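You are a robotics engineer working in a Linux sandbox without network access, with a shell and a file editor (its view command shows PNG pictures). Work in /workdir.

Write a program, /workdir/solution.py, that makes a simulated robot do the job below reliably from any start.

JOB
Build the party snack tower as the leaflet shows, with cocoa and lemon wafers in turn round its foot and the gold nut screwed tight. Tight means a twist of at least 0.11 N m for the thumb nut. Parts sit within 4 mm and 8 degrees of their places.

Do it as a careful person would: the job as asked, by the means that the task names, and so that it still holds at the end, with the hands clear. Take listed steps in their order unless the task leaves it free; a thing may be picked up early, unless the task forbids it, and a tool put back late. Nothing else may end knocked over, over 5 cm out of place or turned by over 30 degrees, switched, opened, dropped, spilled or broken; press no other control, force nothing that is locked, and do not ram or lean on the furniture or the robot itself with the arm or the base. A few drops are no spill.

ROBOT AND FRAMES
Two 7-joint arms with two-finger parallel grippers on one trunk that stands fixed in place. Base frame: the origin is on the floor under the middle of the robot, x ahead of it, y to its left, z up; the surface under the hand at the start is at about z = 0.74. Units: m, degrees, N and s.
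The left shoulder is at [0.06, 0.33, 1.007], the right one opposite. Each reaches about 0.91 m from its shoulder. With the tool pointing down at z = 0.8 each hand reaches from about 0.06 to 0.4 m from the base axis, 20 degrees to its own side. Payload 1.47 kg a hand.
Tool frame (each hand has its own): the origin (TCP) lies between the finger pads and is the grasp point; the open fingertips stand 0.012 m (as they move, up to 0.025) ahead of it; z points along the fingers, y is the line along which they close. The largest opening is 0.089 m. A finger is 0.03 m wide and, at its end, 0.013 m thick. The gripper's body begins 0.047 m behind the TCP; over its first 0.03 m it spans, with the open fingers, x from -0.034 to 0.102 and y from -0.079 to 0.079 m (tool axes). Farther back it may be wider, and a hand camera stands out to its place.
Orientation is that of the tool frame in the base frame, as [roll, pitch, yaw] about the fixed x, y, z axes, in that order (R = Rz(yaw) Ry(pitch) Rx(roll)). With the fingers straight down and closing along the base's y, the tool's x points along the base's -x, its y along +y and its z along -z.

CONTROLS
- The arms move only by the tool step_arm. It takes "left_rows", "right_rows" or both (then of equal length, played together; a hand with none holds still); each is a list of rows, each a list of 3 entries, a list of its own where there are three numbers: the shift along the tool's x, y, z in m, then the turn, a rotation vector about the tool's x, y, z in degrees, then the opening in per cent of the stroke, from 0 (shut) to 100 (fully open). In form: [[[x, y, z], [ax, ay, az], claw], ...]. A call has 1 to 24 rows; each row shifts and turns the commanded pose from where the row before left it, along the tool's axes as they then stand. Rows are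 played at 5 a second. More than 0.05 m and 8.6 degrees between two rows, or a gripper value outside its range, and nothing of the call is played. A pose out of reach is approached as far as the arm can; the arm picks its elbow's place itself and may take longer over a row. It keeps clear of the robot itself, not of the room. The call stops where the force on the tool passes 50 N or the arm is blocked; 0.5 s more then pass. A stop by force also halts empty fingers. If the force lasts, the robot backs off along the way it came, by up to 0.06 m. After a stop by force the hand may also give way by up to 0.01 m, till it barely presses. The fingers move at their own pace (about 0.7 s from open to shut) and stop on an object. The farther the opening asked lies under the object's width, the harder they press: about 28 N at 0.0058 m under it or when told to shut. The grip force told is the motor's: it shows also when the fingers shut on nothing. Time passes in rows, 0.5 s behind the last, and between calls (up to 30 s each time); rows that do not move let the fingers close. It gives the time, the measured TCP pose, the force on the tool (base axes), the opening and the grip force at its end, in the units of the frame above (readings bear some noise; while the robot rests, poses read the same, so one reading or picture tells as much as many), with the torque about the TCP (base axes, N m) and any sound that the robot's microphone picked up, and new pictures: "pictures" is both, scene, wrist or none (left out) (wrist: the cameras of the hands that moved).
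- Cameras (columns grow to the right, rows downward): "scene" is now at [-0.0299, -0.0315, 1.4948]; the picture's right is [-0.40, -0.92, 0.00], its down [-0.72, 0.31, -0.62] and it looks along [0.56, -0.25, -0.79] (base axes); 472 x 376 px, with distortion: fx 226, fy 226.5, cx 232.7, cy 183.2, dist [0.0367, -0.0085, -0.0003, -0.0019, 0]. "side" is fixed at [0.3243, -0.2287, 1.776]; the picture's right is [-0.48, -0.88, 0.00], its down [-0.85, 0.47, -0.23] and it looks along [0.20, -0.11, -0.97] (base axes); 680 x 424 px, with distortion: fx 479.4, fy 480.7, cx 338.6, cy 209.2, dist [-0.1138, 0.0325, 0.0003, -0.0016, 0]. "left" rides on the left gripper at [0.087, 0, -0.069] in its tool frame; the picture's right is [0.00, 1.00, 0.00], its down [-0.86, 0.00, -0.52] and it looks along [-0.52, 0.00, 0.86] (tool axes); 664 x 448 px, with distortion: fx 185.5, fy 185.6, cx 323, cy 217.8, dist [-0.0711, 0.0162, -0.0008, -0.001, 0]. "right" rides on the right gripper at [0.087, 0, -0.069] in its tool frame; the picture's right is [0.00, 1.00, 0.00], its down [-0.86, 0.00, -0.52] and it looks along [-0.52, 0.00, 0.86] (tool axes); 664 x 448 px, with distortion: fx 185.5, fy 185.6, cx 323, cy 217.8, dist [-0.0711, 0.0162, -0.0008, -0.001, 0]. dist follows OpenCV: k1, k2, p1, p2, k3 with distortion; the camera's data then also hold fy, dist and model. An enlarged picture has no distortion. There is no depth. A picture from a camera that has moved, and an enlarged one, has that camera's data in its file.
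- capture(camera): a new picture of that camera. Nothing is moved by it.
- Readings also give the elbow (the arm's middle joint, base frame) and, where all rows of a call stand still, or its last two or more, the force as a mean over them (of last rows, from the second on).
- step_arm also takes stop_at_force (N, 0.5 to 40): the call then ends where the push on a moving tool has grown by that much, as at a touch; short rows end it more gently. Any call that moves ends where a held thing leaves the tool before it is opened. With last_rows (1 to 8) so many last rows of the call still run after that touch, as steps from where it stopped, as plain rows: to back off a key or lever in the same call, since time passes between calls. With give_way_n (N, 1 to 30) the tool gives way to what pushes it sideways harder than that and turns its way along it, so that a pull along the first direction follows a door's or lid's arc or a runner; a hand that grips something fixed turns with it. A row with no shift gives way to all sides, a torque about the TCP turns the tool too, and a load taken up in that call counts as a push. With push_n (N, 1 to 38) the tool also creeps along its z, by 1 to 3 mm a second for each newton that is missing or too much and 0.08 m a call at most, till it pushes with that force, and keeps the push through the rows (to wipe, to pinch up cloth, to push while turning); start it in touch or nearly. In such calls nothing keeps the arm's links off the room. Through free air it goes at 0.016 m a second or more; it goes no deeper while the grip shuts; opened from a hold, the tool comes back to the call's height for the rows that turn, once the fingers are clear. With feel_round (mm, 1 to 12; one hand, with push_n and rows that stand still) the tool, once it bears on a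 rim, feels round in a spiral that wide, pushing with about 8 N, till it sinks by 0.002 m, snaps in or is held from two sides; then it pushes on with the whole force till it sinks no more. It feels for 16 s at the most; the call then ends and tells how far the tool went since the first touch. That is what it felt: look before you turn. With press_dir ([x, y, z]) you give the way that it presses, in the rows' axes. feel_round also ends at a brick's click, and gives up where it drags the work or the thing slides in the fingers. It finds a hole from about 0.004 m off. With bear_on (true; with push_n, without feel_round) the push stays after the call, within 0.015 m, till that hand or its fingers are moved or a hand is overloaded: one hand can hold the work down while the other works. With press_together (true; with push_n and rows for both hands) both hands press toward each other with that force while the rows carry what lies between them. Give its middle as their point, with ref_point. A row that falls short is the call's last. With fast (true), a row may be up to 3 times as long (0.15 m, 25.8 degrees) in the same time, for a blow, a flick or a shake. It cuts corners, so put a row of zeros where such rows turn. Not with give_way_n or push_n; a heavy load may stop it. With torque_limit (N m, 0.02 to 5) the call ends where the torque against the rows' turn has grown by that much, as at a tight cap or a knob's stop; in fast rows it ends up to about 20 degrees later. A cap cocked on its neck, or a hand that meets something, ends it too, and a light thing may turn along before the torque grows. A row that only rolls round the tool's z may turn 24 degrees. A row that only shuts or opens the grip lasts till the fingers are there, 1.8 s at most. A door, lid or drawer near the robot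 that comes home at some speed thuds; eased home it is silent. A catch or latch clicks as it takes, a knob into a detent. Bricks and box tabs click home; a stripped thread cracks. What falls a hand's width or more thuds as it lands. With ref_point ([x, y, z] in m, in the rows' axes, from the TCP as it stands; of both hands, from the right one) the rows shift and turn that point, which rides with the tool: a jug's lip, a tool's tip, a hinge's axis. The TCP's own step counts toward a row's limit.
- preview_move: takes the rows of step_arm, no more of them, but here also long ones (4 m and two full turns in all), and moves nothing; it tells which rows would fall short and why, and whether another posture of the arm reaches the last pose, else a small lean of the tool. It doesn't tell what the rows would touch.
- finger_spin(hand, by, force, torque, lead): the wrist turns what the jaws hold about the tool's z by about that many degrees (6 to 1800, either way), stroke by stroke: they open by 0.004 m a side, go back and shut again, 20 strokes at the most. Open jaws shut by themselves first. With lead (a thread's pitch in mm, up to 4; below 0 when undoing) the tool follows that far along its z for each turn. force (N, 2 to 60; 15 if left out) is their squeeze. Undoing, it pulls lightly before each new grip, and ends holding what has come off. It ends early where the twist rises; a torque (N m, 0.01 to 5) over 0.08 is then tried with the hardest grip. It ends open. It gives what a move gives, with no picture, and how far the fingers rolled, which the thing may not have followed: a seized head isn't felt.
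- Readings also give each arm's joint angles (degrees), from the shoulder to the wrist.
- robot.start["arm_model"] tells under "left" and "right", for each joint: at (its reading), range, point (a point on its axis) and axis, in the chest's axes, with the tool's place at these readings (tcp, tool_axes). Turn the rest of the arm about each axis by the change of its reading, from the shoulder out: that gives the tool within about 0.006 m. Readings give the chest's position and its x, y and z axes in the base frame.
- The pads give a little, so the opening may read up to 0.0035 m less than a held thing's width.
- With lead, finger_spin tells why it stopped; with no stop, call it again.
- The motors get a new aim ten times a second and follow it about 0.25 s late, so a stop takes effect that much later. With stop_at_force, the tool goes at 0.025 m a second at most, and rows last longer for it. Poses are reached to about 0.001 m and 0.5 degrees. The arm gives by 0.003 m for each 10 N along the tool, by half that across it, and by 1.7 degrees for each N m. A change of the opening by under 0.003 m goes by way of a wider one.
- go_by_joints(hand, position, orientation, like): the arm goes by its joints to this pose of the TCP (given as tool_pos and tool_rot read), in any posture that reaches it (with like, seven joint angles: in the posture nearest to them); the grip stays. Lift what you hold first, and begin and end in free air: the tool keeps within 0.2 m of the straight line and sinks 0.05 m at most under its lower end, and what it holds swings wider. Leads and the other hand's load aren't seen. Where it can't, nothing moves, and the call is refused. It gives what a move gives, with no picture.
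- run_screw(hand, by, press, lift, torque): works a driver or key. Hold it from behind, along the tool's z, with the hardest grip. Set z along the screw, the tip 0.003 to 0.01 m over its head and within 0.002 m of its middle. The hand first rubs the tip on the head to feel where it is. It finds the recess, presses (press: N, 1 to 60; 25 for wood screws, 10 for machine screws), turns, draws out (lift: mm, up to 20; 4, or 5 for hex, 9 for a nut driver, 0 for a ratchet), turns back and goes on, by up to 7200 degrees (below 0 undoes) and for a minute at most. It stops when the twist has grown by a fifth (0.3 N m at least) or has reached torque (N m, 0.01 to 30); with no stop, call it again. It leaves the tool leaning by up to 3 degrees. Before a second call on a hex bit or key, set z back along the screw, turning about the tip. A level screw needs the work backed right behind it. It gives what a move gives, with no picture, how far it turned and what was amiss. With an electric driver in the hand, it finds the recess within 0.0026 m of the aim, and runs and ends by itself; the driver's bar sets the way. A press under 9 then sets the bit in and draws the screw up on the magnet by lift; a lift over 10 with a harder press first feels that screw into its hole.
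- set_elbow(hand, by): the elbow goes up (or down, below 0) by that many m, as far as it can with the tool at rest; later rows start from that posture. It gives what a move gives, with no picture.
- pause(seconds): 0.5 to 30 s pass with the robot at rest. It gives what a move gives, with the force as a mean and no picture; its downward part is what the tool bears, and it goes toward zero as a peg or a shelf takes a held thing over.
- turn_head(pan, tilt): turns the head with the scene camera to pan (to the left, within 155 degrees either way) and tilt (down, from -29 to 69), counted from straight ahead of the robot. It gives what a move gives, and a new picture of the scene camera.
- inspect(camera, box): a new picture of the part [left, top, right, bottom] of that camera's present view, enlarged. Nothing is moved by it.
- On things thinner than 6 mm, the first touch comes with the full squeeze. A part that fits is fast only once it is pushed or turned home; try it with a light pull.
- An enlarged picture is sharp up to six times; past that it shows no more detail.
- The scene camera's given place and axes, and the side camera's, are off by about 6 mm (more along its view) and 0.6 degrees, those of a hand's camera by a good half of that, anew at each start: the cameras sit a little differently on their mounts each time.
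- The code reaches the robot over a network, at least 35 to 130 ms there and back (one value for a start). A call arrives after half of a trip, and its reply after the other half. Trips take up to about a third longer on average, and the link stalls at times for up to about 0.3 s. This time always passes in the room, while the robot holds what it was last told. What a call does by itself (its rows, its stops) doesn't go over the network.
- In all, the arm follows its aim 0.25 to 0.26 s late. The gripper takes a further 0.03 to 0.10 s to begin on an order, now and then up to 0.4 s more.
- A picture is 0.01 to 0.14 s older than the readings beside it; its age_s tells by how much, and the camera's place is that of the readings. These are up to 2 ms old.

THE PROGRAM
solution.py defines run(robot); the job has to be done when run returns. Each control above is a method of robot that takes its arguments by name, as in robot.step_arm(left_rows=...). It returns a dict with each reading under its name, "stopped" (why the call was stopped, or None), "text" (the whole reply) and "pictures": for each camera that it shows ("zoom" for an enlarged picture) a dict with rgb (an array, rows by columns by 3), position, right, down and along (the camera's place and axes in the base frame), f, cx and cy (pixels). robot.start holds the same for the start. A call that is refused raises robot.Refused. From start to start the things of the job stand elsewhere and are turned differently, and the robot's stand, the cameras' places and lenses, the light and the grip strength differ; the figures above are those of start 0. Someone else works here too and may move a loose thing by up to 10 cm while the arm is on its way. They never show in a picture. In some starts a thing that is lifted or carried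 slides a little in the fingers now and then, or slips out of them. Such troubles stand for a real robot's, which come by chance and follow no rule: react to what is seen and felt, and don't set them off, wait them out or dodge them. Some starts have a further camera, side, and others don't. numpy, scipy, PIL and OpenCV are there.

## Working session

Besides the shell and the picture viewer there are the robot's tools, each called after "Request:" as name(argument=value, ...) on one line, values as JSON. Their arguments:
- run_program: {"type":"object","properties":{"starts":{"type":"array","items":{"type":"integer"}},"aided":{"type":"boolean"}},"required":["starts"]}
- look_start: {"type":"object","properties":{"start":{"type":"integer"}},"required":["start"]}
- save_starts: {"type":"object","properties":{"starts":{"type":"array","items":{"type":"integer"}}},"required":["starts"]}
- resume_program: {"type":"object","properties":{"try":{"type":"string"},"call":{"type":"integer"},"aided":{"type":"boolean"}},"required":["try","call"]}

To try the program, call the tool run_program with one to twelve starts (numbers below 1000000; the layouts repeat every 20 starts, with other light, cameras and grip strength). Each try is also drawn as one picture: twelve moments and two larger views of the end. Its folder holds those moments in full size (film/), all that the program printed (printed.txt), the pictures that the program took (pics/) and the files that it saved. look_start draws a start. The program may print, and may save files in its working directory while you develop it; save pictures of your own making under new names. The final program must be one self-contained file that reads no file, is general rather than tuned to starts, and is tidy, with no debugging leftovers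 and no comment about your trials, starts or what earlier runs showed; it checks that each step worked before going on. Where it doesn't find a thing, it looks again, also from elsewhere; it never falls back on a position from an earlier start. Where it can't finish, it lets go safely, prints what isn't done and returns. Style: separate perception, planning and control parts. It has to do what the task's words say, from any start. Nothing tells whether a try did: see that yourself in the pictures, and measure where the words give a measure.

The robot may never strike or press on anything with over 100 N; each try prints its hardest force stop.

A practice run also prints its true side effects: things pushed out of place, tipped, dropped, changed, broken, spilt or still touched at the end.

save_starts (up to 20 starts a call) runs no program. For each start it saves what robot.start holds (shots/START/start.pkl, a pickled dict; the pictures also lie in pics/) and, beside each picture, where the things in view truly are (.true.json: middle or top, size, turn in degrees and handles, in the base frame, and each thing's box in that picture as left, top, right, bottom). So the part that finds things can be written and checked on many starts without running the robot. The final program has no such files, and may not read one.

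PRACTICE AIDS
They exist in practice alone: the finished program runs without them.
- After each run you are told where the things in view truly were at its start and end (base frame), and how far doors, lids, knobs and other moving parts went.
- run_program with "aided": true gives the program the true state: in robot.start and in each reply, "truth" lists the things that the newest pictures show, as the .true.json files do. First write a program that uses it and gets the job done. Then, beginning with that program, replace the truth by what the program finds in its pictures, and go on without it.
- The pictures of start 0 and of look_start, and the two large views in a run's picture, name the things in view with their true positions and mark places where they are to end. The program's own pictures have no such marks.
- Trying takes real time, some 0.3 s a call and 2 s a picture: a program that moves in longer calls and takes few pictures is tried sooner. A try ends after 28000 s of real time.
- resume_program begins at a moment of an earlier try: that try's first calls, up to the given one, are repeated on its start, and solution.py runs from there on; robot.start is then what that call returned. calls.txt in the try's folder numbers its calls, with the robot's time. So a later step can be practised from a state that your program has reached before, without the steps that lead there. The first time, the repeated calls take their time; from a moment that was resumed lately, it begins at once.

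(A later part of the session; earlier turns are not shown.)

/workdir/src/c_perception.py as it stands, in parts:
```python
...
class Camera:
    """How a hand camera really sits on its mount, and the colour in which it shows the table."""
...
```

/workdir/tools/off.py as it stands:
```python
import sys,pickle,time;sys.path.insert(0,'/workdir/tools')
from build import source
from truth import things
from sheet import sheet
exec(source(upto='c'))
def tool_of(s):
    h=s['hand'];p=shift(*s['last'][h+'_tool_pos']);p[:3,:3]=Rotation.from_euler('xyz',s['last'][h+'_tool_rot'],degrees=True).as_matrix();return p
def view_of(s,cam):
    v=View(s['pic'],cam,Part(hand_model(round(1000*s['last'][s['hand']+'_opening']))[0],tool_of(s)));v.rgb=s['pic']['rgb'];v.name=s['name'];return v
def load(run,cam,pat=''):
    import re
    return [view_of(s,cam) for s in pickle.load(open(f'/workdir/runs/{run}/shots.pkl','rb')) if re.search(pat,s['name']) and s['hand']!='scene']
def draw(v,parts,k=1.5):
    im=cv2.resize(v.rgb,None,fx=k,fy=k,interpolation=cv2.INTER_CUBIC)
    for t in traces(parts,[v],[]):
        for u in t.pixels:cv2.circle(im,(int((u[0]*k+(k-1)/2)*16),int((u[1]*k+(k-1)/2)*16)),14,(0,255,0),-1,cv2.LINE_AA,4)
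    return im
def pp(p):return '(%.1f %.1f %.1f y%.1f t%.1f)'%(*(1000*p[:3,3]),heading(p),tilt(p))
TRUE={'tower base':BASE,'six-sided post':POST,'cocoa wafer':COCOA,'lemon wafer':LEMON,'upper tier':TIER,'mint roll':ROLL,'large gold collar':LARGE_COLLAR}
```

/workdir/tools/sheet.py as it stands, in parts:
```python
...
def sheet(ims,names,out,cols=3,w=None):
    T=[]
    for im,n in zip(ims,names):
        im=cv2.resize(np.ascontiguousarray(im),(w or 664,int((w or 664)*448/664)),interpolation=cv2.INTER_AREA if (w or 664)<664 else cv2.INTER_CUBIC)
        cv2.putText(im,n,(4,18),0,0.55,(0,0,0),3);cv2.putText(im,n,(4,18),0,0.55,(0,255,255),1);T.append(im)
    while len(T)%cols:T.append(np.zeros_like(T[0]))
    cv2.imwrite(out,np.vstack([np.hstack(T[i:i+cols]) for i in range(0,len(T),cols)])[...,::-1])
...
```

```bash
cd /workdir && cat dev/kin.py dev/ctl0.py tools/build.py tools/sheet.py tools/truth.py; cat runs/006_start0/calls.txt | cut -c1-220 | head -50
```

```text
class Kinematics:
    """Forward and inverse kinematics of one arm, with the elbow kept upright."""
    WRIST = 0.247

    def __init__(self, start, side):
        model = start["arm_model"][side]
        chest = shift(*start["chest position"])
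        chest[:3, :3] = np.array(start["chest axes"]).T
        self.readings = np.radians(model["at"])
        self.points = carry(chest, np.array(model["point"]))
        self.axes = unit(np.array(model["axis"]) @ chest[:3, :3].T)
        self.tool = shift(*model["tcp"])
        self.tool[:3, :3] = Rotation.from_matrix(np.array(model["tool_axes"]).T).as_matrix()
        self.tool = chest @ self.tool
        self.shoulder = self.points[0]

    def forward(self, joints):
        """Tool poses, and each joint's point and axis, for rows of joint angles in radians."""
        pose = np.tile(np.eye(4), (len(joints), 1, 1))
        points, axes = [], []
        for point, axis, angles in zip(self.points, self.axes, (joints - self.readings).T):
            points.append(pose[:, :3, :3] @ point + pose[:, :3, 3])
            axes.append(pose[:, :3, :3] @ axis)
            cross = np.cross(np.eye(3), axis)
            link = np.tile(np.eye(4), (len(joints), 1, 1))
            link[:, :3, :3] += np.sin(angles)[:, None, None] * cross + (1 - np.cos(angles))[:, None, None] * (cross @ cross)
            link[:, :3, 3] = point - link[:, :3, :3] @ point
            pose = pose @ link
        return pose @ self.tool, np.stack(points, 1), np.stack(axes, 1)

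    def solve(self, tools):
        """Joint angles for a stack of tool poses, and how many degrees each stays inside the easy range."""
        goal, along = tools[:, :3, 3], tools[:, :3, 2]
        wrist = goal - self.WRIST * along - self.shoulder
        joints = np.tile(np.radians([0.0, 10, 0, 90, 0, 70, 0]), (len(tools), 1))
        joints[:, 0] = np.arctan2(wrist[:, 1], wrist[:, 0]) * np.sign(self.axes[0, 2])
        free = [0, 1, 3, 4, 5]
        for _ in range(22):
            pose, points, axes = self.forward(joints)
            error = np.c_[goal - pose[:, :3, 3], 0.3 * (along - pose[:, :3, 2])]
            slopes = np.concatenate([np.cross(axes[:, free], pose[:, None, :3, 3] - points[:, free]),
                                     0.3 * np.cross(axes[:, free], pose[:, None, :3, 2])], 2)
            step = np.linalg.solve(slopes @ slopes.swapaxes(1, 2) + 1e-4 * np.eye(5), slopes @ error[..., None])[..., 0]
            joints[:, free] += step / np.maximum(1, np.abs(step).max(1, keepdims=True) / 0.35)
        have, want = pose[:, :3, 0], tools[:, :3, 0]
        joints[:, 6] = np.arctan2((np.cross(have, want) * axes[:, 6]).sum(1), (have * want).sum(1))
        low, high = np.array([[-130, -90, -90, 16, -110, 12, -172], [130, 90, 90, 165, 110, 150, 172]])
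        margin = np.minimum(np.degrees(joints) - low, high - np.degrees(joints)).min(1)
        return joints, np.where(np.linalg.norm(error, axis=1) < 0.001, margin, -90.0)
import pickle
class Link:
    def __init__(self, robot):
        self.robot, self.readings, self.shots = robot, dict(robot.start), []
        self.log = open('log.txt', 'w'); self.n = 0
    def call(self, name, **arguments):
        reply = getattr(self.robot, name)(**arguments)
        self.readings.update(reply); self.n += 1
        if name in ('finger_spin',) or reply.get('stopped') or 'push_n' in arguments or 'sound' in str(reply.keys()):
            self.say('   [%d] %s: %s' % (self.n, name, ' | '.join(l for l in reply['text'].split('\n') if not l.startswith(('left_', 'right_', 'chest', 'head', 'time')))))
        return reply
    def say(self, *a):
        print(*a, file=self.log, flush=True)
    def snap(self, cam, name, box=None):
        r = self.call('inspect', camera=cam, box=box) if box else self.call('capture', camera=cam)
        self.shots.append(dict(name=name, hand=cam, pic=r['pictures']['zoom' if box else cam], last={k: v for k, v in self.readings.items() if k not in ('pictures', 'arm_model')}))
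        pickle.dump(self.shots, open('shots.pkl', 'wb'))
class Arm:
    def __init__(self, link, side, start):
        self.link, self.side = link, side
        self.kin = Kinematics(start, side)
        self.aim = self.pose; self.width = self.reading('opening')
    def reading(self, name): return self.link.readings[f'{self.side}_{name}']
    @property
    def pose(self):
        pose = shift(*self.reading('tool_pos'))
        pose[:3, :3] = Rotation.from_euler('xyz', self.reading('tool_rot'), degrees=True).as_matrix()
        return pose
    def rows(self, path):
        rows = []
        for pose in path:
            rows.append([(inverse(self.aim) @ pose)[:3, 3].tolist(), rotation_between(self.aim, pose).tolist(), float(np.clip(self.width / 0.000888, 0, 100))])
            self.aim = pose
        return rows
    def line(self, goal, stride):
        n = int(max(1, np.ceil(distance(self.aim, goal) / stride - 1e-6), np.ceil(np.linalg.norm(rotation_between(self.aim, goal)) / 8)))
        return [blend(self.aim, goal, (i + 1) / n) for i in range(n)]
    def report(self, tag, goal):
        p = self.pose
        self.link.say('%d t%.0f %s %s err' % (self.link.n, self.link.readings['time'], self.side[0], tag), np.round(1000 * (p - goal)[:3, 3], 1), np.round(rotation_between(goal, p), 1), 'z%.4f' % p[2, 3], 'F', self.reading('wrist_force'), 'T', self.reading('ft_torque'), 'w', self.reading('opening'), self.reading('finger_force'))
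    def glide(self, goal, stride=0.03, tag='', **options):
        r = self.link.call('step_arm', **{self.side + '_rows': self.rows(self.line(goal, stride))}, pictures='none', **options)
        if r['stopped'] or distance(self.aim, self.pose) > 0.003 or 'push_n' in options: self.aim = self.pose
        self.report(tag, goal); return r
    def grip(self, width):
        self.width = width; return self.glide(self.aim, tag='grip')
    def travel(self, goal):
        q, m = self.kin.solve(goal[None])
        if m[0] < 0: self.link.say('MARGIN', m)
        self.link.call('go_by_joints', hand=self.side, position=goal[:3, 3].tolist(), orientation=Rotation.from_matrix(goal[:3, :3]).as_euler('xyz', degrees=True).tolist(), like=np.degrees(q[0]).tolist())
        self.aim = goal; self.report('go', goal)
    def best(self, *sets):
        m = np.min([self.kin.solve(np.array(s))[1] for s in sets], 0); return int(m.argmax())
def up(pose, h): return shift(0, 0, h) @ pose
def at(pose, z): return shift(0, 0, z - pose[2, 3]) @ pose
import sys,glob,os
os.chdir('/workdir')
def source(debug=False,upto='z'):
    return ''.join(open(f).read() for f in sorted(glob.glob('src/*.py')) if (debug or not f.endswith('z_debug.py')) and os.path.basename(f)[0]<=upto)
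if __name__=='__main__':
    open('solution.py','w').write(source('debug' in sys.argv))
    print(len(open('solution.py').readlines()),'lines')
import sys,pickle,cv2,numpy as np,glob,re
def sheet(ims,names,out,cols=3,w=None):
    T=[]
    for im,n in zip(ims,names):
        im=cv2.resize(np.ascontiguousarray(im),(w or 664,int((w or 664)*448/664)),interpolation=cv2.INTER_AREA if (w or 664)<664 else cv2.INTER_CUBIC)
        cv2.putText(im,n,(4,18),0,0.55,(0,0,0),3);cv2.putText(im,n,(4,18),0,0.55,(0,255,255),1);T.append(im)
    while len(T)%cols:T.append(np.zeros_like(T[0]))
    cv2.imwrite(out,np.vstack([np.hstack(T[i:i+cols]) for i in range(0,len(T),cols)])[...,::-1])
if __name__=='__main__':
    S=pickle.load(open(sys.argv[1]+'/shots.pkl','rb'))
    S=[s for s in S if re.search(sys.argv[2],s['name'])]
    sheet([s['pic']['rgb'] for s in S],[s['name'] for s in S],'/workdir/view/a.png',int(sys.argv[3]) if len(sys.argv)>3 else 3,int(sys.argv[4]) if len(sys.argv)>4 else None)
import json,glob
def things(s):
    T={}
    for f in glob.glob(f'/workdir/shots/{s}/pics/*.true.json'):
        for t in json.load(open(f))['things']:
            T[(t['name'],tuple(t['centre']))]=t
    return list(T.values())
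1 2.2 s go_by_joints
2 6.8 s go_by_joints
3 7.9 s pause
4 8.0 s inspect
5 10.7 s go_by_joints
6 11.8 s pause
7 11.9 s inspect
8 14.6 s go_by_joints
9 15.7 s pause
10 15.8 s inspect
11 17.8 s go_by_joints
12 18.9 s pause
13 19.1 s inspect
14 21.4 s go_by_joints
15 22.7 s pause
16 22.8 s inspect
17 24.8 s go_by_joints
18 25.9 s pause
19 26.0 s inspect
20 27.6 s go_by_joints
21 28.8 s pause
22 28.9 s inspect
23 31.4 s go_by_joints
24 32.5 s pause
25 32.6 s inspect
26 34.5 s go_by_joints
27 35.6 s pause
28 35.7 s inspect
29 38.4 s go_by_joints
30 39.2 s step_arm
31 40.3 s pause
32 41.1 s step_arm
33 42.2 s pause
34 43.0 s step_arm
35 44.1 s pause
36 45.0 s step_arm
37 46.1 s pause
38 46.9 s step_arm
39 48.0 s pause
40 48.9 s step_arm
41 50.0 s pause
42 50.8 s step_arm
43 51.9 s pause
44 52.7 s step_arm
45 53.8 s pause
46 54.7 s step_arm
47 55.8 s pause
48 56.6 s step_arm
49 57.7 s pause
50 58.5 s step_arm
```

```bash
cd /workdir && cat dev/t1.py dev/t2.py dev/t4.py dev/t5.py dev/t6.py
```

```text
BASE = shift(0.504, -0.2381, 0.74) @ turn(Z, -87.6)
WAF = [(0.5, -0.391, 31), (0.447, -0.552, -171), (0.477, -0.48, -154), (0.403, -0.64, -67), (0.605, -0.468, -10), (0.732, -0.522, -75)][:5]
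ROLLS = [(0.389, -0.589), (0.728, -0.183), (0.678, -0.256), (0.485, -0.623), (0.694, -0.619), (0.51, -0.528)]
HAND = [150, 120, 496, 353]
def pick(L, a, T, wopen, name, high=1.05, wshut=0):
    while a.kin.solve(at(T, high)[None])[1][0] < 3 and high > 0.93: high -= 0.01
    a.travel(at(T, high)); a.width = wopen
    a.glide(up(T, 0.03)); a.glide(T, 0.01, stop_at_force=10); a.grip(wshut); L.snap(a.side, name + '_grip', HAND)
    a.glide(up(T, 0.03), 0.01); a.glide(at(T, high)); L.snap(a.side, name + '_held', HAND)
def put(L, a, T, depth, wopen, name, high=1.05, force=10):
    a.travel(at(T, high)); a.glide(up(T, depth + 0.006)); L.snap(a.side, name + '_over', HAND)
    a.glide(up(T, -0.003), 0.004, tag='insert', stop_at_force=force); L.snap(a.side, name + '_in', HAND)
    if wopen:
        a.grip(wopen); a.glide(up(a.aim, 0.03), 0.015); a.glide(at(a.aim, high)); L.snap(a.side, name + '_done', HAND)
def collar(L, l, r, C, ro, h, dest, axis0, axis1, over, gap, name):
    def hands(c, axis, extra):
        rad = 0.015 + np.sqrt(ro ** 2 - (gap / 2) ** 2) + extra
        return [shift(*c) @ turn(Z, axis + k) @ shift(rad, 0, 0.008) @ pointing_down(180, -10) @ shift(0, 0, -0.022) for k in (0, 180)]
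    def both(states, tag, **o):
        P = [hands(*s) for s in states]
        rep = L.call('step_arm', left_rows=l.rows([p[0] for p in P]), right_rows=r.rows([p[1] for p in P]), pictures='none', **o)
        l.report(tag, P[-1][0]); r.report(tag, P[-1][1])
    C = np.array(C); dest = np.array(dest); l.width = r.width = gap
    H = hands(C + [0, 0, 0.25], axis0, 0.02); l.travel(H[0]); r.travel(H[1])
    both([(C + [0, 0, z], axis0, 0.008) for z in np.linspace(0.22, 0, 8)], 'down')
    L.snap('left', name + '_open', HAND)
    mid = lambda c: (inverse(r.aim) @ np.r_[c, 1])[:3].tolist()
    both([(C, axis0, e) for e in (0.005, 0.003, 0.001, 0, 0)], 'close')
    both([(C, axis0, 0)] * 4 + [(C + [0, 0, z], axis0, 0) for z in (0.005, 0.015, 0.03)], 'press', press_together=True, push_n=6, ref_point=mid(C))
    L.snap('left', name + '_up', HAND); L.snap('scene', name + '_up', [150, 110, 330, 250])
    return hands, both
def run(robot):
    L = Link(robot); l, r = Arm(L, 'left', robot.start), Arm(L, 'right', robot.start)
    l.travel(shift(0.30, 0.30, 1.08) @ pointing_down(90))
    P = shift(0.6903, -0.4848, 0.878)
    picks = [P @ pointing_down(-90 + 60 * k) for k in range(6)]
    T = picks[r.best(picks)]; S = [shift(*BASE[:2, 3], 0.878 + 0.0075) @ pointing_down(heading(BASE) + 60 * k) for k in range(6)]
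    pick(L, r, T, 0.05, 'post'); put(L, r, S[r.best(S)], 0.022, 0.05, 'post')
    for k, (x, y, yaw) in enumerate(WAF):
        W = shift(x, y, 0.74) @ turn(Z, yaw)
        G = [shift(0, 0.008 * s, 0.092 + 0.002) @ pointing_down(180 + 90 * s) for s in (1, -1)]
        g = G[r.best([W @ g for g in G])]
        D = BASE @ turn(Z, 90 + 60 * k) @ shift(0.0537 + 0.008, 0, 0.012 + 0.094) @ pointing_down(180)
        pick(L, r, W @ g, 0.056, 'w%d' % k); put(L, r, D, 0.022, 0.047, 'w%d' % k)
    L.say('collar at call', L.n)
    collar(L, l, r, (0.4799, -0.0457, 0.74), 0.0762, 0.034, (0.504, -0.2381, 0.752), 178, 178, 0.95, 0.05, 'large')
def hands_of(ro, gap):
    def hands(c, axis, extra):
        rad = 0.015 + np.sqrt(ro ** 2 - (gap / 2) ** 2) + extra
        return [shift(*c) @ turn(Z, axis + k) @ shift(rad, 0, 0.008) @ pointing_down(180, -10) @ shift(0, 0, -0.022) for k in (0, 180)]
    return hands
def run(robot):
    st = pickle.load(open('/workdir/shots/0/start.pkl', 'rb'))
    L = Link(robot); l, r = Arm(L, 'left', st), Arm(L, 'right', st); l.width = r.width = 0.05
    L.say(list(robot.start.keys()))
    def both(shifts, tag, **o):
        l.aim, r.aim = l.pose, r.pose
        A, B = l.aim, r.aim
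        mid = (inverse(B) @ np.r_[(A[:3, 3] + B[:3, 3]) / 2, 1])[:3].tolist()
        if 'push_n' in o: o.update(press_together=True, ref_point=mid)
        rep = L.call('step_arm', left_rows=l.rows([shift(*s) @ A for s in shifts]), right_rows=r.rows([shift(*s) @ B for s in shifts]), pictures='none', **o)
        l.report(tag, l.aim); r.report(tag, r.aim)
        L.say('   mid', np.round((l.pose + r.pose)[:3, 3] / 2, 4), 'span', round(distance(l.pose, r.pose), 4))
    mid = lambda: (l.pose + r.pose)[:3, 3] / 2
    def go(goal, stride, tag, **o):
        d = np.array(goal) - mid(); n = int(np.ceil(np.linalg.norm(d) / stride))
        both([d * (i + 1) / n for i in range(n)], tag, **o)
    go((0.48, -0.046, 0.975), 0.015, 'up', push_n=6)
    L.snap('left', 'up', [100, 100, 546, 400]); L.snap('right', 'up', [100, 100, 546, 400])
    go((0.504, -0.2381, 0.975), 0.015, 'over', push_n=6)
    L.snap('left', 'over', [100, 100, 546, 400]); L.snap('right', 'over', [100, 100, 546, 400]); L.snap('scene', 'over', [150, 110, 330, 250])
    go((0.504, -0.2381, 0.812), 0.015, 'down', push_n=6)
    L.snap('left', 'low', [100, 100, 546, 400]); L.snap('right', 'low', [100, 100, 546, 400]); L.snap('scene', 'low', [150, 110, 330, 250])
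    go((0.504, -0.2381, 0.809), 0.003, 'trim', push_n=6)
    go((0.504, -0.2381, 0.781), 0.003, 'seat', push_n=6, stop_at_force=6)
    L.snap('left', 'seat', [100, 100, 546, 400])
BASE = shift(0.504, -0.2381, 0.74) @ turn(Z, -87.6)
WAF = [(0.5, -0.391, 31), (0.447, -0.552, -171), (0.477, -0.48, -154), (0.403, -0.64, -67), (0.605, -0.468, -10), (0.732, -0.522, -75)][:5]
ROLLS = [(0.389, -0.589), (0.728, -0.183), (0.678, -0.256), (0.485, -0.623), (0.694, -0.619), (0.51, -0.528)]
HAND = [150, 120, 496, 353]
def pick(L, a, T, wopen, name, high=1.05, wshut=0):
    while a.kin.solve(at(T, high)[None])[1][0] < 3 and high > 0.93: high -= 0.01
    a.travel(at(T, high)); a.width = wopen
    a.glide(up(T, 0.03)); a.glide(T, 0.01, stop_at_force=10); a.grip(wshut); L.snap(a.side, name + '_grip', HAND)
    a.glide(up(T, 0.03), 0.01); a.glide(at(T, high)); L.snap(a.side, name + '_held', HAND)
def put(L, a, T, depth, wopen, name, high=1.05, force=10):
    a.travel(at(T, high)); a.glide(up(T, depth + 0.006)); L.snap(a.side, name + '_over', HAND)
    a.glide(up(T, -0.003), 0.004, tag='insert', stop_at_force=force); L.snap(a.side, name + '_in', HAND)
    if wopen:
        a.grip(wopen); a.glide(up(a.aim, 0.03), 0.015); a.glide(at(a.aim, high)); L.snap(a.side, name + '_done', HAND)

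def run(robot):
    st = pickle.load(open('/workdir/shots/0/start.pkl', 'rb'))
    L = Link(robot); L.call("pause", seconds=0.5); r = Arm(L, "right", st); l = Arm(L, 'left', st)
    l.travel(shift(0.30, 0.30, 1.08) @ pointing_down(90))
    B = shift(0.504, -0.2413, 0.74) @ turn(Z, -88)
    CAM = shift(-0.087, 0, 0.069)
    for yaw in (180, 110):
        r.travel(shift(0.504, -0.2413, 0.88) @ pointing_down(yaw, 0) @ turn(Y, -31) @ shift(0, 0, -0.21) @ turn(Y, 31) @ CAM); L.call('pause', seconds=0.5); L.snap('right', 'tower%d' % yaw, [175, 118, 471, 318])
    T = shift(0.6741, -0.3723, 0.74 + 0.0187 + 0.025) @ pointing_down(180)
    pick(L, r, T, 0.05, 'tier')
    S = [shift(*B[:2, 3], 0.8875 + 0.0187 + 0.025) @ pointing_down(182 + 60 * k) for k in (0,)]
    D = S[0]
    r.travel(at(D, 1.03)); r.glide(up(D, 0.045)); L.snap('right', 'tier_over', HAND)
    r.glide(up(D, -0.003), 0.003, tag='insert', stop_at_force=5); L.snap('right', 'tier_in', HAND)
    if r.pose[2, 3] > D[2, 3] + 0.004:
        rep = L.call('step_arm', right_rows=r.rows([r.aim] * 3), push_n=10, feel_round=4, pictures='none'); r.report('feel', D); r.aim = r.pose
    if r.pose[2, 3] > D[2, 3] + 0.004:
        r.glide(at(r.aim, D[2, 3] - 0.003), 0.003, tag='insert', stop_at_force=10)
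    L.snap('right', 'tier_in2', HAND)
    r.grip(0.05); r.glide(up(r.aim, 0.03), 0.015); r.glide(at(r.aim, 1.05)); L.snap('right', 'tier_done', HAND)
    L.say('nut at', L.n)
    N = shift(0.6836, -0.1383, 0.74 + 0.017 + 0.025) @ pointing_down(180)
    pick(L, r, N, 0.045, 'nut', high=1.02)
    D = shift(*B[:2, 3], 0.913 + 0.017 + 0.025) @ pointing_down(180)
    r.travel(at(D, 1.03)); r.glide(up(D, 0.025)); L.snap('right', 'nut_over', HAND)
    r.glide(D, 0.002, tag='insert', stop_at_force=4); L.snap('right', 'nut_in', HAND)
    L.say('spin at', L.n)
    for k in range(3):
        rep = L.call('finger_spin', hand='right', by=720, lead=1.25, torque=0.15); r.report('spin', D); L.snap('right', 'nut_spin%d' % k, HAND)
BASE = shift(0.504, -0.2381, 0.74) @ turn(Z, -87.6)
WAF = [(0.5, -0.391, 31), (0.447, -0.552, -171), (0.477, -0.48, -154), (0.403, -0.64, -67), (0.605, -0.468, -10), (0.732, -0.522, -75)][:5]
ROLLS = [(0.389, -0.589), (0.728, -0.183), (0.678, -0.256), (0.485, -0.623), (0.694, -0.619), (0.51, -0.528)]
HAND = [150, 120, 496, 353]
def pick(L, a, T, wopen, name, high=1.05, wshut=0):
    while a.kin.solve(at(T, high)[None])[1][0] < 3 and high > 0.93: high -= 0.01
    a.travel(at(T, high)); a.width = wopen
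    a.glide(up(T, 0.03)); a.glide(T, 0.01, stop_at_force=10); a.grip(wshut); L.snap(a.side, name + '_grip', HAND)
    a.glide(up(T, 0.03), 0.01); a.glide(at(T, high)); L.snap(a.side, name + '_held', HAND)
def put(L, a, T, depth, wopen, name, high=1.05, force=10):
    a.travel(at(T, high)); a.glide(up(T, depth + 0.006)); L.snap(a.side, name + '_over', HAND)
    a.glide(up(T, -0.003), 0.004, tag='insert', stop_at_force=force); L.snap(a.side, name + '_in', HAND)
    if wopen:
        a.grip(wopen); a.glide(up(a.aim, 0.03), 0.015); a.glide(at(a.aim, high)); L.snap(a.side, name + '_done', HAND)

def run(robot):
    st = pickle.load(open('/workdir/shots/0/start.pkl', 'rb'))
    L = Link(robot); L.call("pause", seconds=0.5); r = Arm(L, "right", st); l = Arm(L, 'left', st)
    B = shift(0.503, -0.240, 0.74) @ turn(Z, -95)
    r.glide(shift(*B[:2, 3], 0.956) @ pointing_down(heading(r.pose) + 180)); r.grip(0)
    def twist(deg, n, **o):
        a = heading(r.pose); r.aim = r.pose
        rep = L.call('step_arm', right_rows=r.rows([r.aim @ turn(Z, deg * (i + 1) / n) for i in range(n)]), pictures='none', **o); r.aim = r.pose
        L.say('turned %.1f' % (a - heading(r.pose)), o, r.reading('ft_torque'), r.reading('wrist_force'), 'z', r.pose[2, 3], rep['stopped'])
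    twist(0, 6, push_n=15, bear_on=True)
    for k in range(4): twist(-3, 3, push_n=15, bear_on=True)
    L.snap('right', 'tw0', HAND)
    for k in range(8): twist(3, 3, push_n=15, bear_on=True)
    L.snap('right', 'tw1', HAND)
    for lim in (0.1, 0.1, 0.2, 0.2, 0.3): twist(48, 24, push_n=15, bear_on=True, torque_limit=lim)
    L.snap('right', 'tw2', HAND)
    r.grip(0.05); r.glide(up(r.pose, 0.05)); L.snap('right', 'tw3', HAND)
BASE = shift(0.504, -0.2381, 0.74) @ turn(Z, -87.6)
WAF = [(0.5, -0.391, 31), (0.447, -0.552, -171), (0.477, -0.48, -154), (0.403, -0.64, -67), (0.605, -0.468, -10), (0.732, -0.522, -75)][:5]
ROLLS = [(0.389, -0.589), (0.728, -0.183), (0.678, -0.256), (0.485, -0.623), (0.694, -0.619), (0.51, -0.528)]
HAND = [150, 120, 496, 353]
def pick(L, a, T, wopen, name, high=1.05, wshut=0):
    while a.kin.solve(at(T, high)[None])[1][0] < 3 and high > 0.93: high -= 0.01
    a.travel(at(T, high)); a.width = wopen
    a.glide(up(T, 0.03)); a.glide(T, 0.01, stop_at_force=10); a.grip(wshut); L.snap(a.side, name + '_grip', HAND)
    a.glide(up(T, 0.03), 0.01); a.glide(at(T, high)); L.snap(a.side, name + '_held', HAND)
def put(L, a, T, depth, wopen, name, high=1.05, force=10):
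    a.travel(at(T, high)); a.glide(up(T, depth + 0.006)); L.snap(a.side, name + '_over', HAND)
    a.glide(up(T, -0.003), 0.004, tag='insert', stop_at_force=force); L.snap(a.side, name + '_in', HAND)
    if wopen:
        a.grip(wopen); a.glide(up(a.aim, 0.03), 0.015); a.glide(at(a.aim, high)); L.snap(a.side, name + '_done', HAND)

def run(robot):
    st = pickle.load(open('/workdir/shots/0/start.pkl', 'rb'))
    L = Link(robot); L.call("pause", seconds=0.5); r = Arm(L, "right", st); l = Arm(L, 'left', st)
    B = shift(0.503, -0.240, 0.74) @ turn(Z, -95)
    r.width = 0.05; r.glide(up(r.pose, 0.08))
    for k, (x, y) in enumerate([ROLLS[2], ROLLS[5], ROLLS[3]]):
        T = shift(x, y, 0.74 + 0.05 + 0.025) @ pointing_down(180)
        D = B @ turn(Z, 90 + 60 * (k + 1)) @ shift(0.0418, 0, 0.1525 + 0.075) @ pointing_down(180 * (k < 2))
        pick(L, r, T, 0.036, 'r%d' % k, high=1.06); put(L, r, D, 0.013, 0.028, 'r%d' % k, high=1.07, force=6)
    r.travel(shift(0.40, -0.48, 1.08) @ pointing_down(180))
    G = shift(0, 0.0601, 0.030 - 0.010) @ pointing_down(180, 0) @ shift(0, 0, -0.025)
    C = shift(0.6593, -0.0091, 0.74)
    l.travel(up(C @ G, 0.15)); l.width = 0.016; l.glide(up(C @ G, 0.02)); l.glide(C @ G, 0.005); l.grip(0)
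    l.glide(up(C @ G, 0.03), 0.01); l.glide(at(C @ G, 1.0)); L.snap('left', 'small_held', HAND)
    D = shift(0.503, -0.240, 0.8925) @ turn(Z, -5) @ G
    l.glide(up(D, 0.1)); l.glide(up(D, 0.065), 0.01); l.glide(up(D, 0.018), 0.004, stop_at_force=5); L.snap('left', 'small_over', HAND)
    l.glide(up(D, -0.002), 0.002, tag='insert', stop_at_force=5); L.snap('left', 'small_in', HAND)
    l.grip(0.006); l.glide(up(l.aim, 0.06), 0.01); l.glide(up(l.aim, 0.04)); L.snap('left', 'small_done', HAND)
    l.travel(shift(0.30, 0.30, 1.08) @ pointing_down(90))
    T = shift(0.6902, -0.5494, 0.8064 - 0.005 + 0.025) @ pointing_down(90)
    pick(L, r, T, 0.024, 'star', high=1.0)
    D = shift(0.503, -0.240, 0.948 + 0.057 + 0.025) @ pointing_down(85)
    r.travel(up(D, 0.04)); r.glide(up(D, 0.006), 0.01); L.snap('right', 'star_over', HAND)
    r.glide(up(D, -0.03), 0.002, tag='insert', stop_at_force=5); L.snap('right', 'star_in', HAND)
    r.grip(0.024); r.glide(up(r.aim, 0.05), 0.015); L.snap('right', 'star_done', HAND)
    r.travel(shift(0.36, -0.36, 1.08) @ pointing_down(40)); L.call('pause', seconds=0.5); L.snap('right', 'end', [175, 118, 471, 318]); L.snap('scene', 'end', [170, 110, 290, 206])
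```

View /workdir/start0/pics/000_side.png

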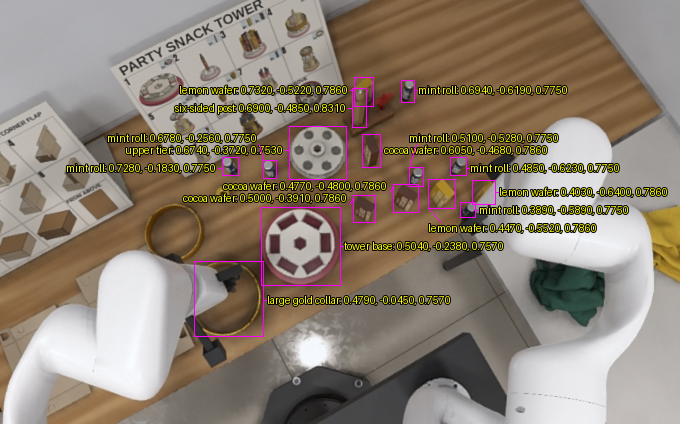

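View /workdir/start0/pics/000_scene.png

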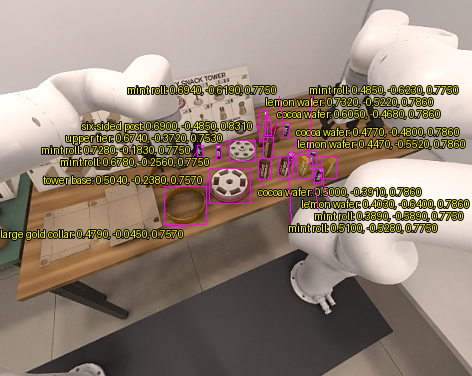

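```bash
cd /workdir && export OMP_NUM_THREADS=1 && python3 -c "
import pickle
S=pickle.load(open('runs/006_start0/shots.pkl','rb'))
for s in S: print(s['name'],s['hand'],s['pic']['rgb'].shape,round(s['pic']['f'],1),s['pic']['position'],s['last']['right_tool_rot'])
"; python3 tools/sheet.py runs/006_start0 '' 3 560
```

```text
s_0.33_-0.50 right (447, 664, 3) 267.5 [ 0.3296 -0.5007  1.1202] [-179.8, -20.0, -0.2]
s_0.33_-0.22 right (447, 664, 3) 267.5 [ 0.3295 -0.22    1.1196] [179.9, -20.0, -0.1]
s_0.33_0.06 right (447, 664, 3) 267.5 [0.3301 0.0595 1.1198] [179.8, -19.9, -0.1]
s_0.50_0.06 right (447, 664, 3) 267.5 [0.4991 0.0606 1.1192] [180.0, -20.0, 0.0]
s_0.50_-0.22 right (447, 664, 3) 267.5 [ 0.5003 -0.2188  1.1201] [179.8, -20.0, 0.3]
s_0.50_-0.50 right (447, 664, 3) 267.5 [ 0.5002 -0.4985  1.1199] [179.9, -20.0, 0.1]
s_0.67_-0.50 right (447, 664, 3) 267.5 [ 0.6708 -0.4985  1.1199] [179.9, -19.8, 0.1]
s_0.67_-0.22 right (447, 664, 3) 267.5 [ 0.6692 -0.2205  1.12  ] [179.8, -20.1, -0.1]
s_0.67_0.06 right (447, 664, 3) 267.5 [0.6701 0.0592 1.119 ] [-179.9, -19.7, 0.0]
```

View /workdir/view/a.png

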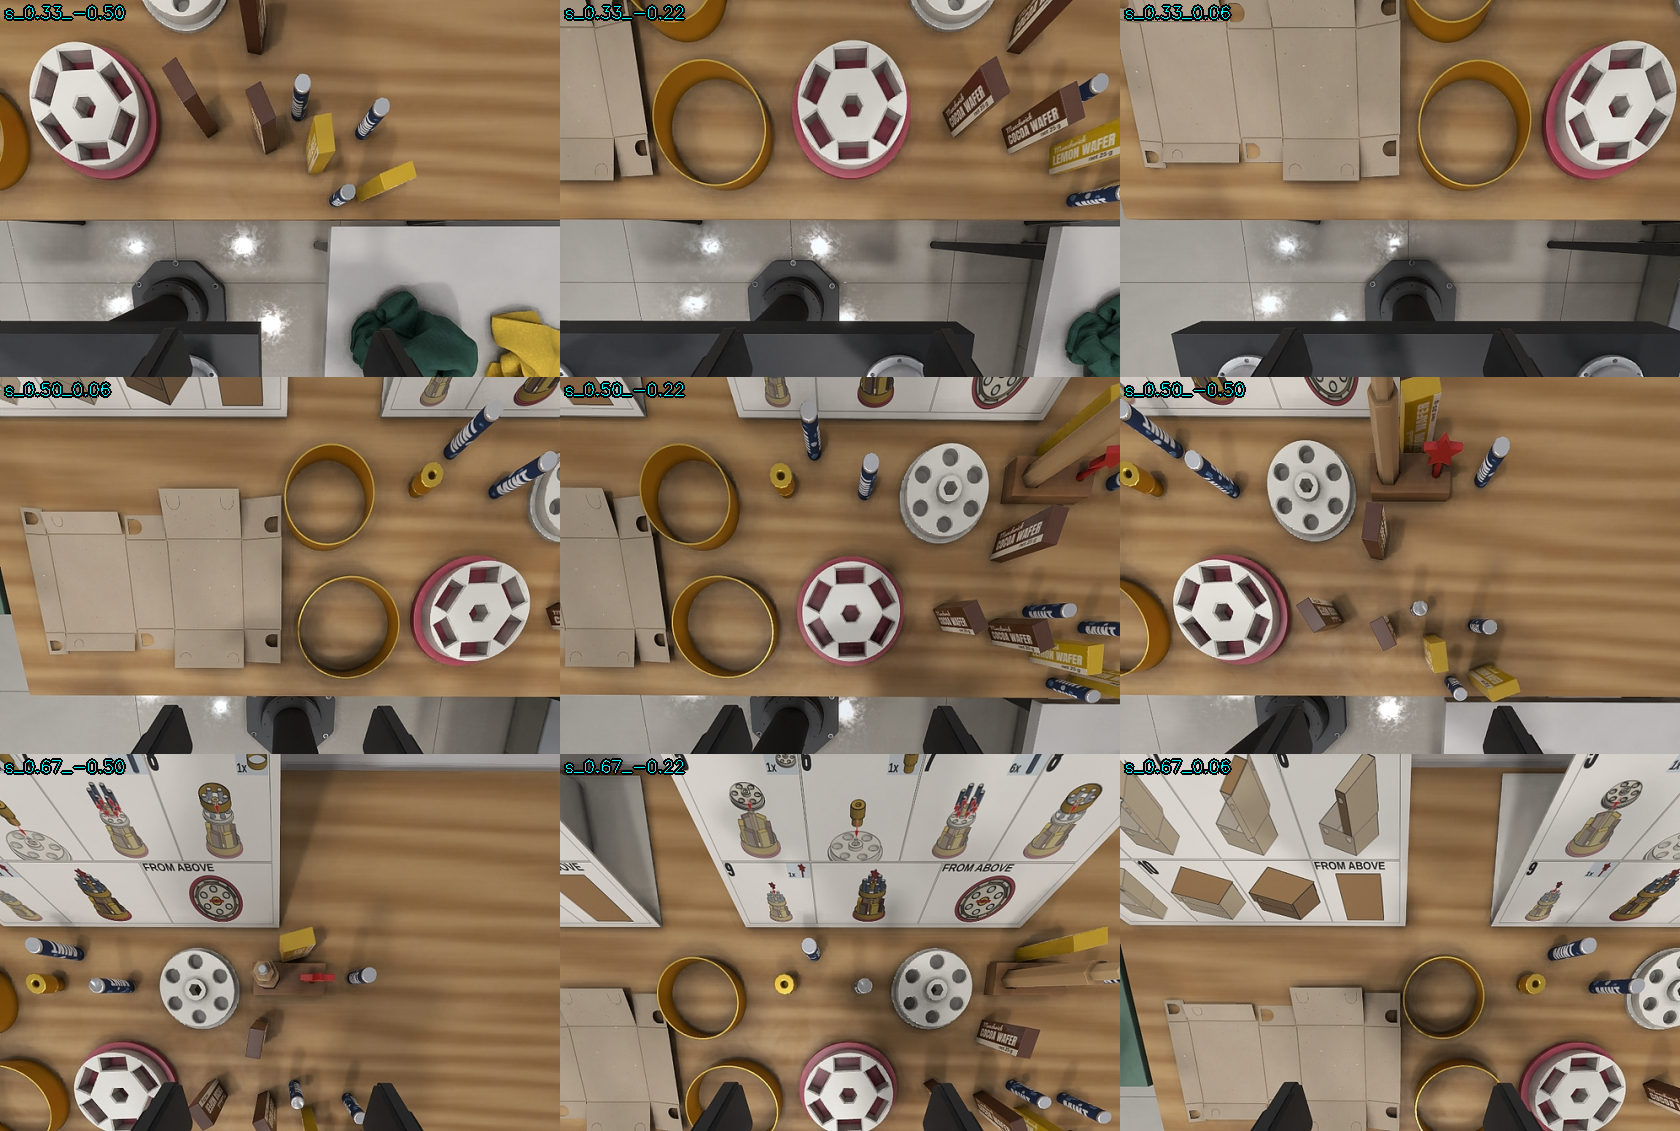

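```bash
cd /workdir && export OMP_NUM_THREADS=1 && cat > tools/t_lab.py <<'E'
exec(open('/workdir/tools/off.py').read())
COL=np.array([(200,150,90),(255,255,255),(255,100,180),(255,0,0),(120,70,30),(70,30,60),(255,255,0),(255,150,0),(0,0,255),(0,0,0)],np.uint8)
ims=[];names=[]
for n in map(int,sys.argv[1:]):
    cam=Camera();V=load(f'006_start{n}',cam);print(n,cam.wood.round(2))
    ims.append(COL[V[4].labels]);names.append(str(n))
sheet(ims,names,'/workdir/view/a.png',3,500)
E
python3 tools/t_lab.py 0 1 2 3 4 5 6 7 8 9 10 13
```

```text
0 [ 0.25 -0.35  4.77]
1 [ 0.42 -0.43  4.75]
2 [ 0.24 -0.34  4.89]
3 [ 0.28 -0.37  4.69]
4 [ 0.21 -0.28  4.99]
5 [ 0.24 -0.3   4.82]
6 [ 0.22 -0.32  4.71]
7 [ 0.25 -0.38  4.82]
8 [ 0.28 -0.38  4.77]
9 [ 0.21 -0.32  4.97]
10 [ 0.22 -0.33  4.87]
13 [ 0.19 -0.33  4.83]
```

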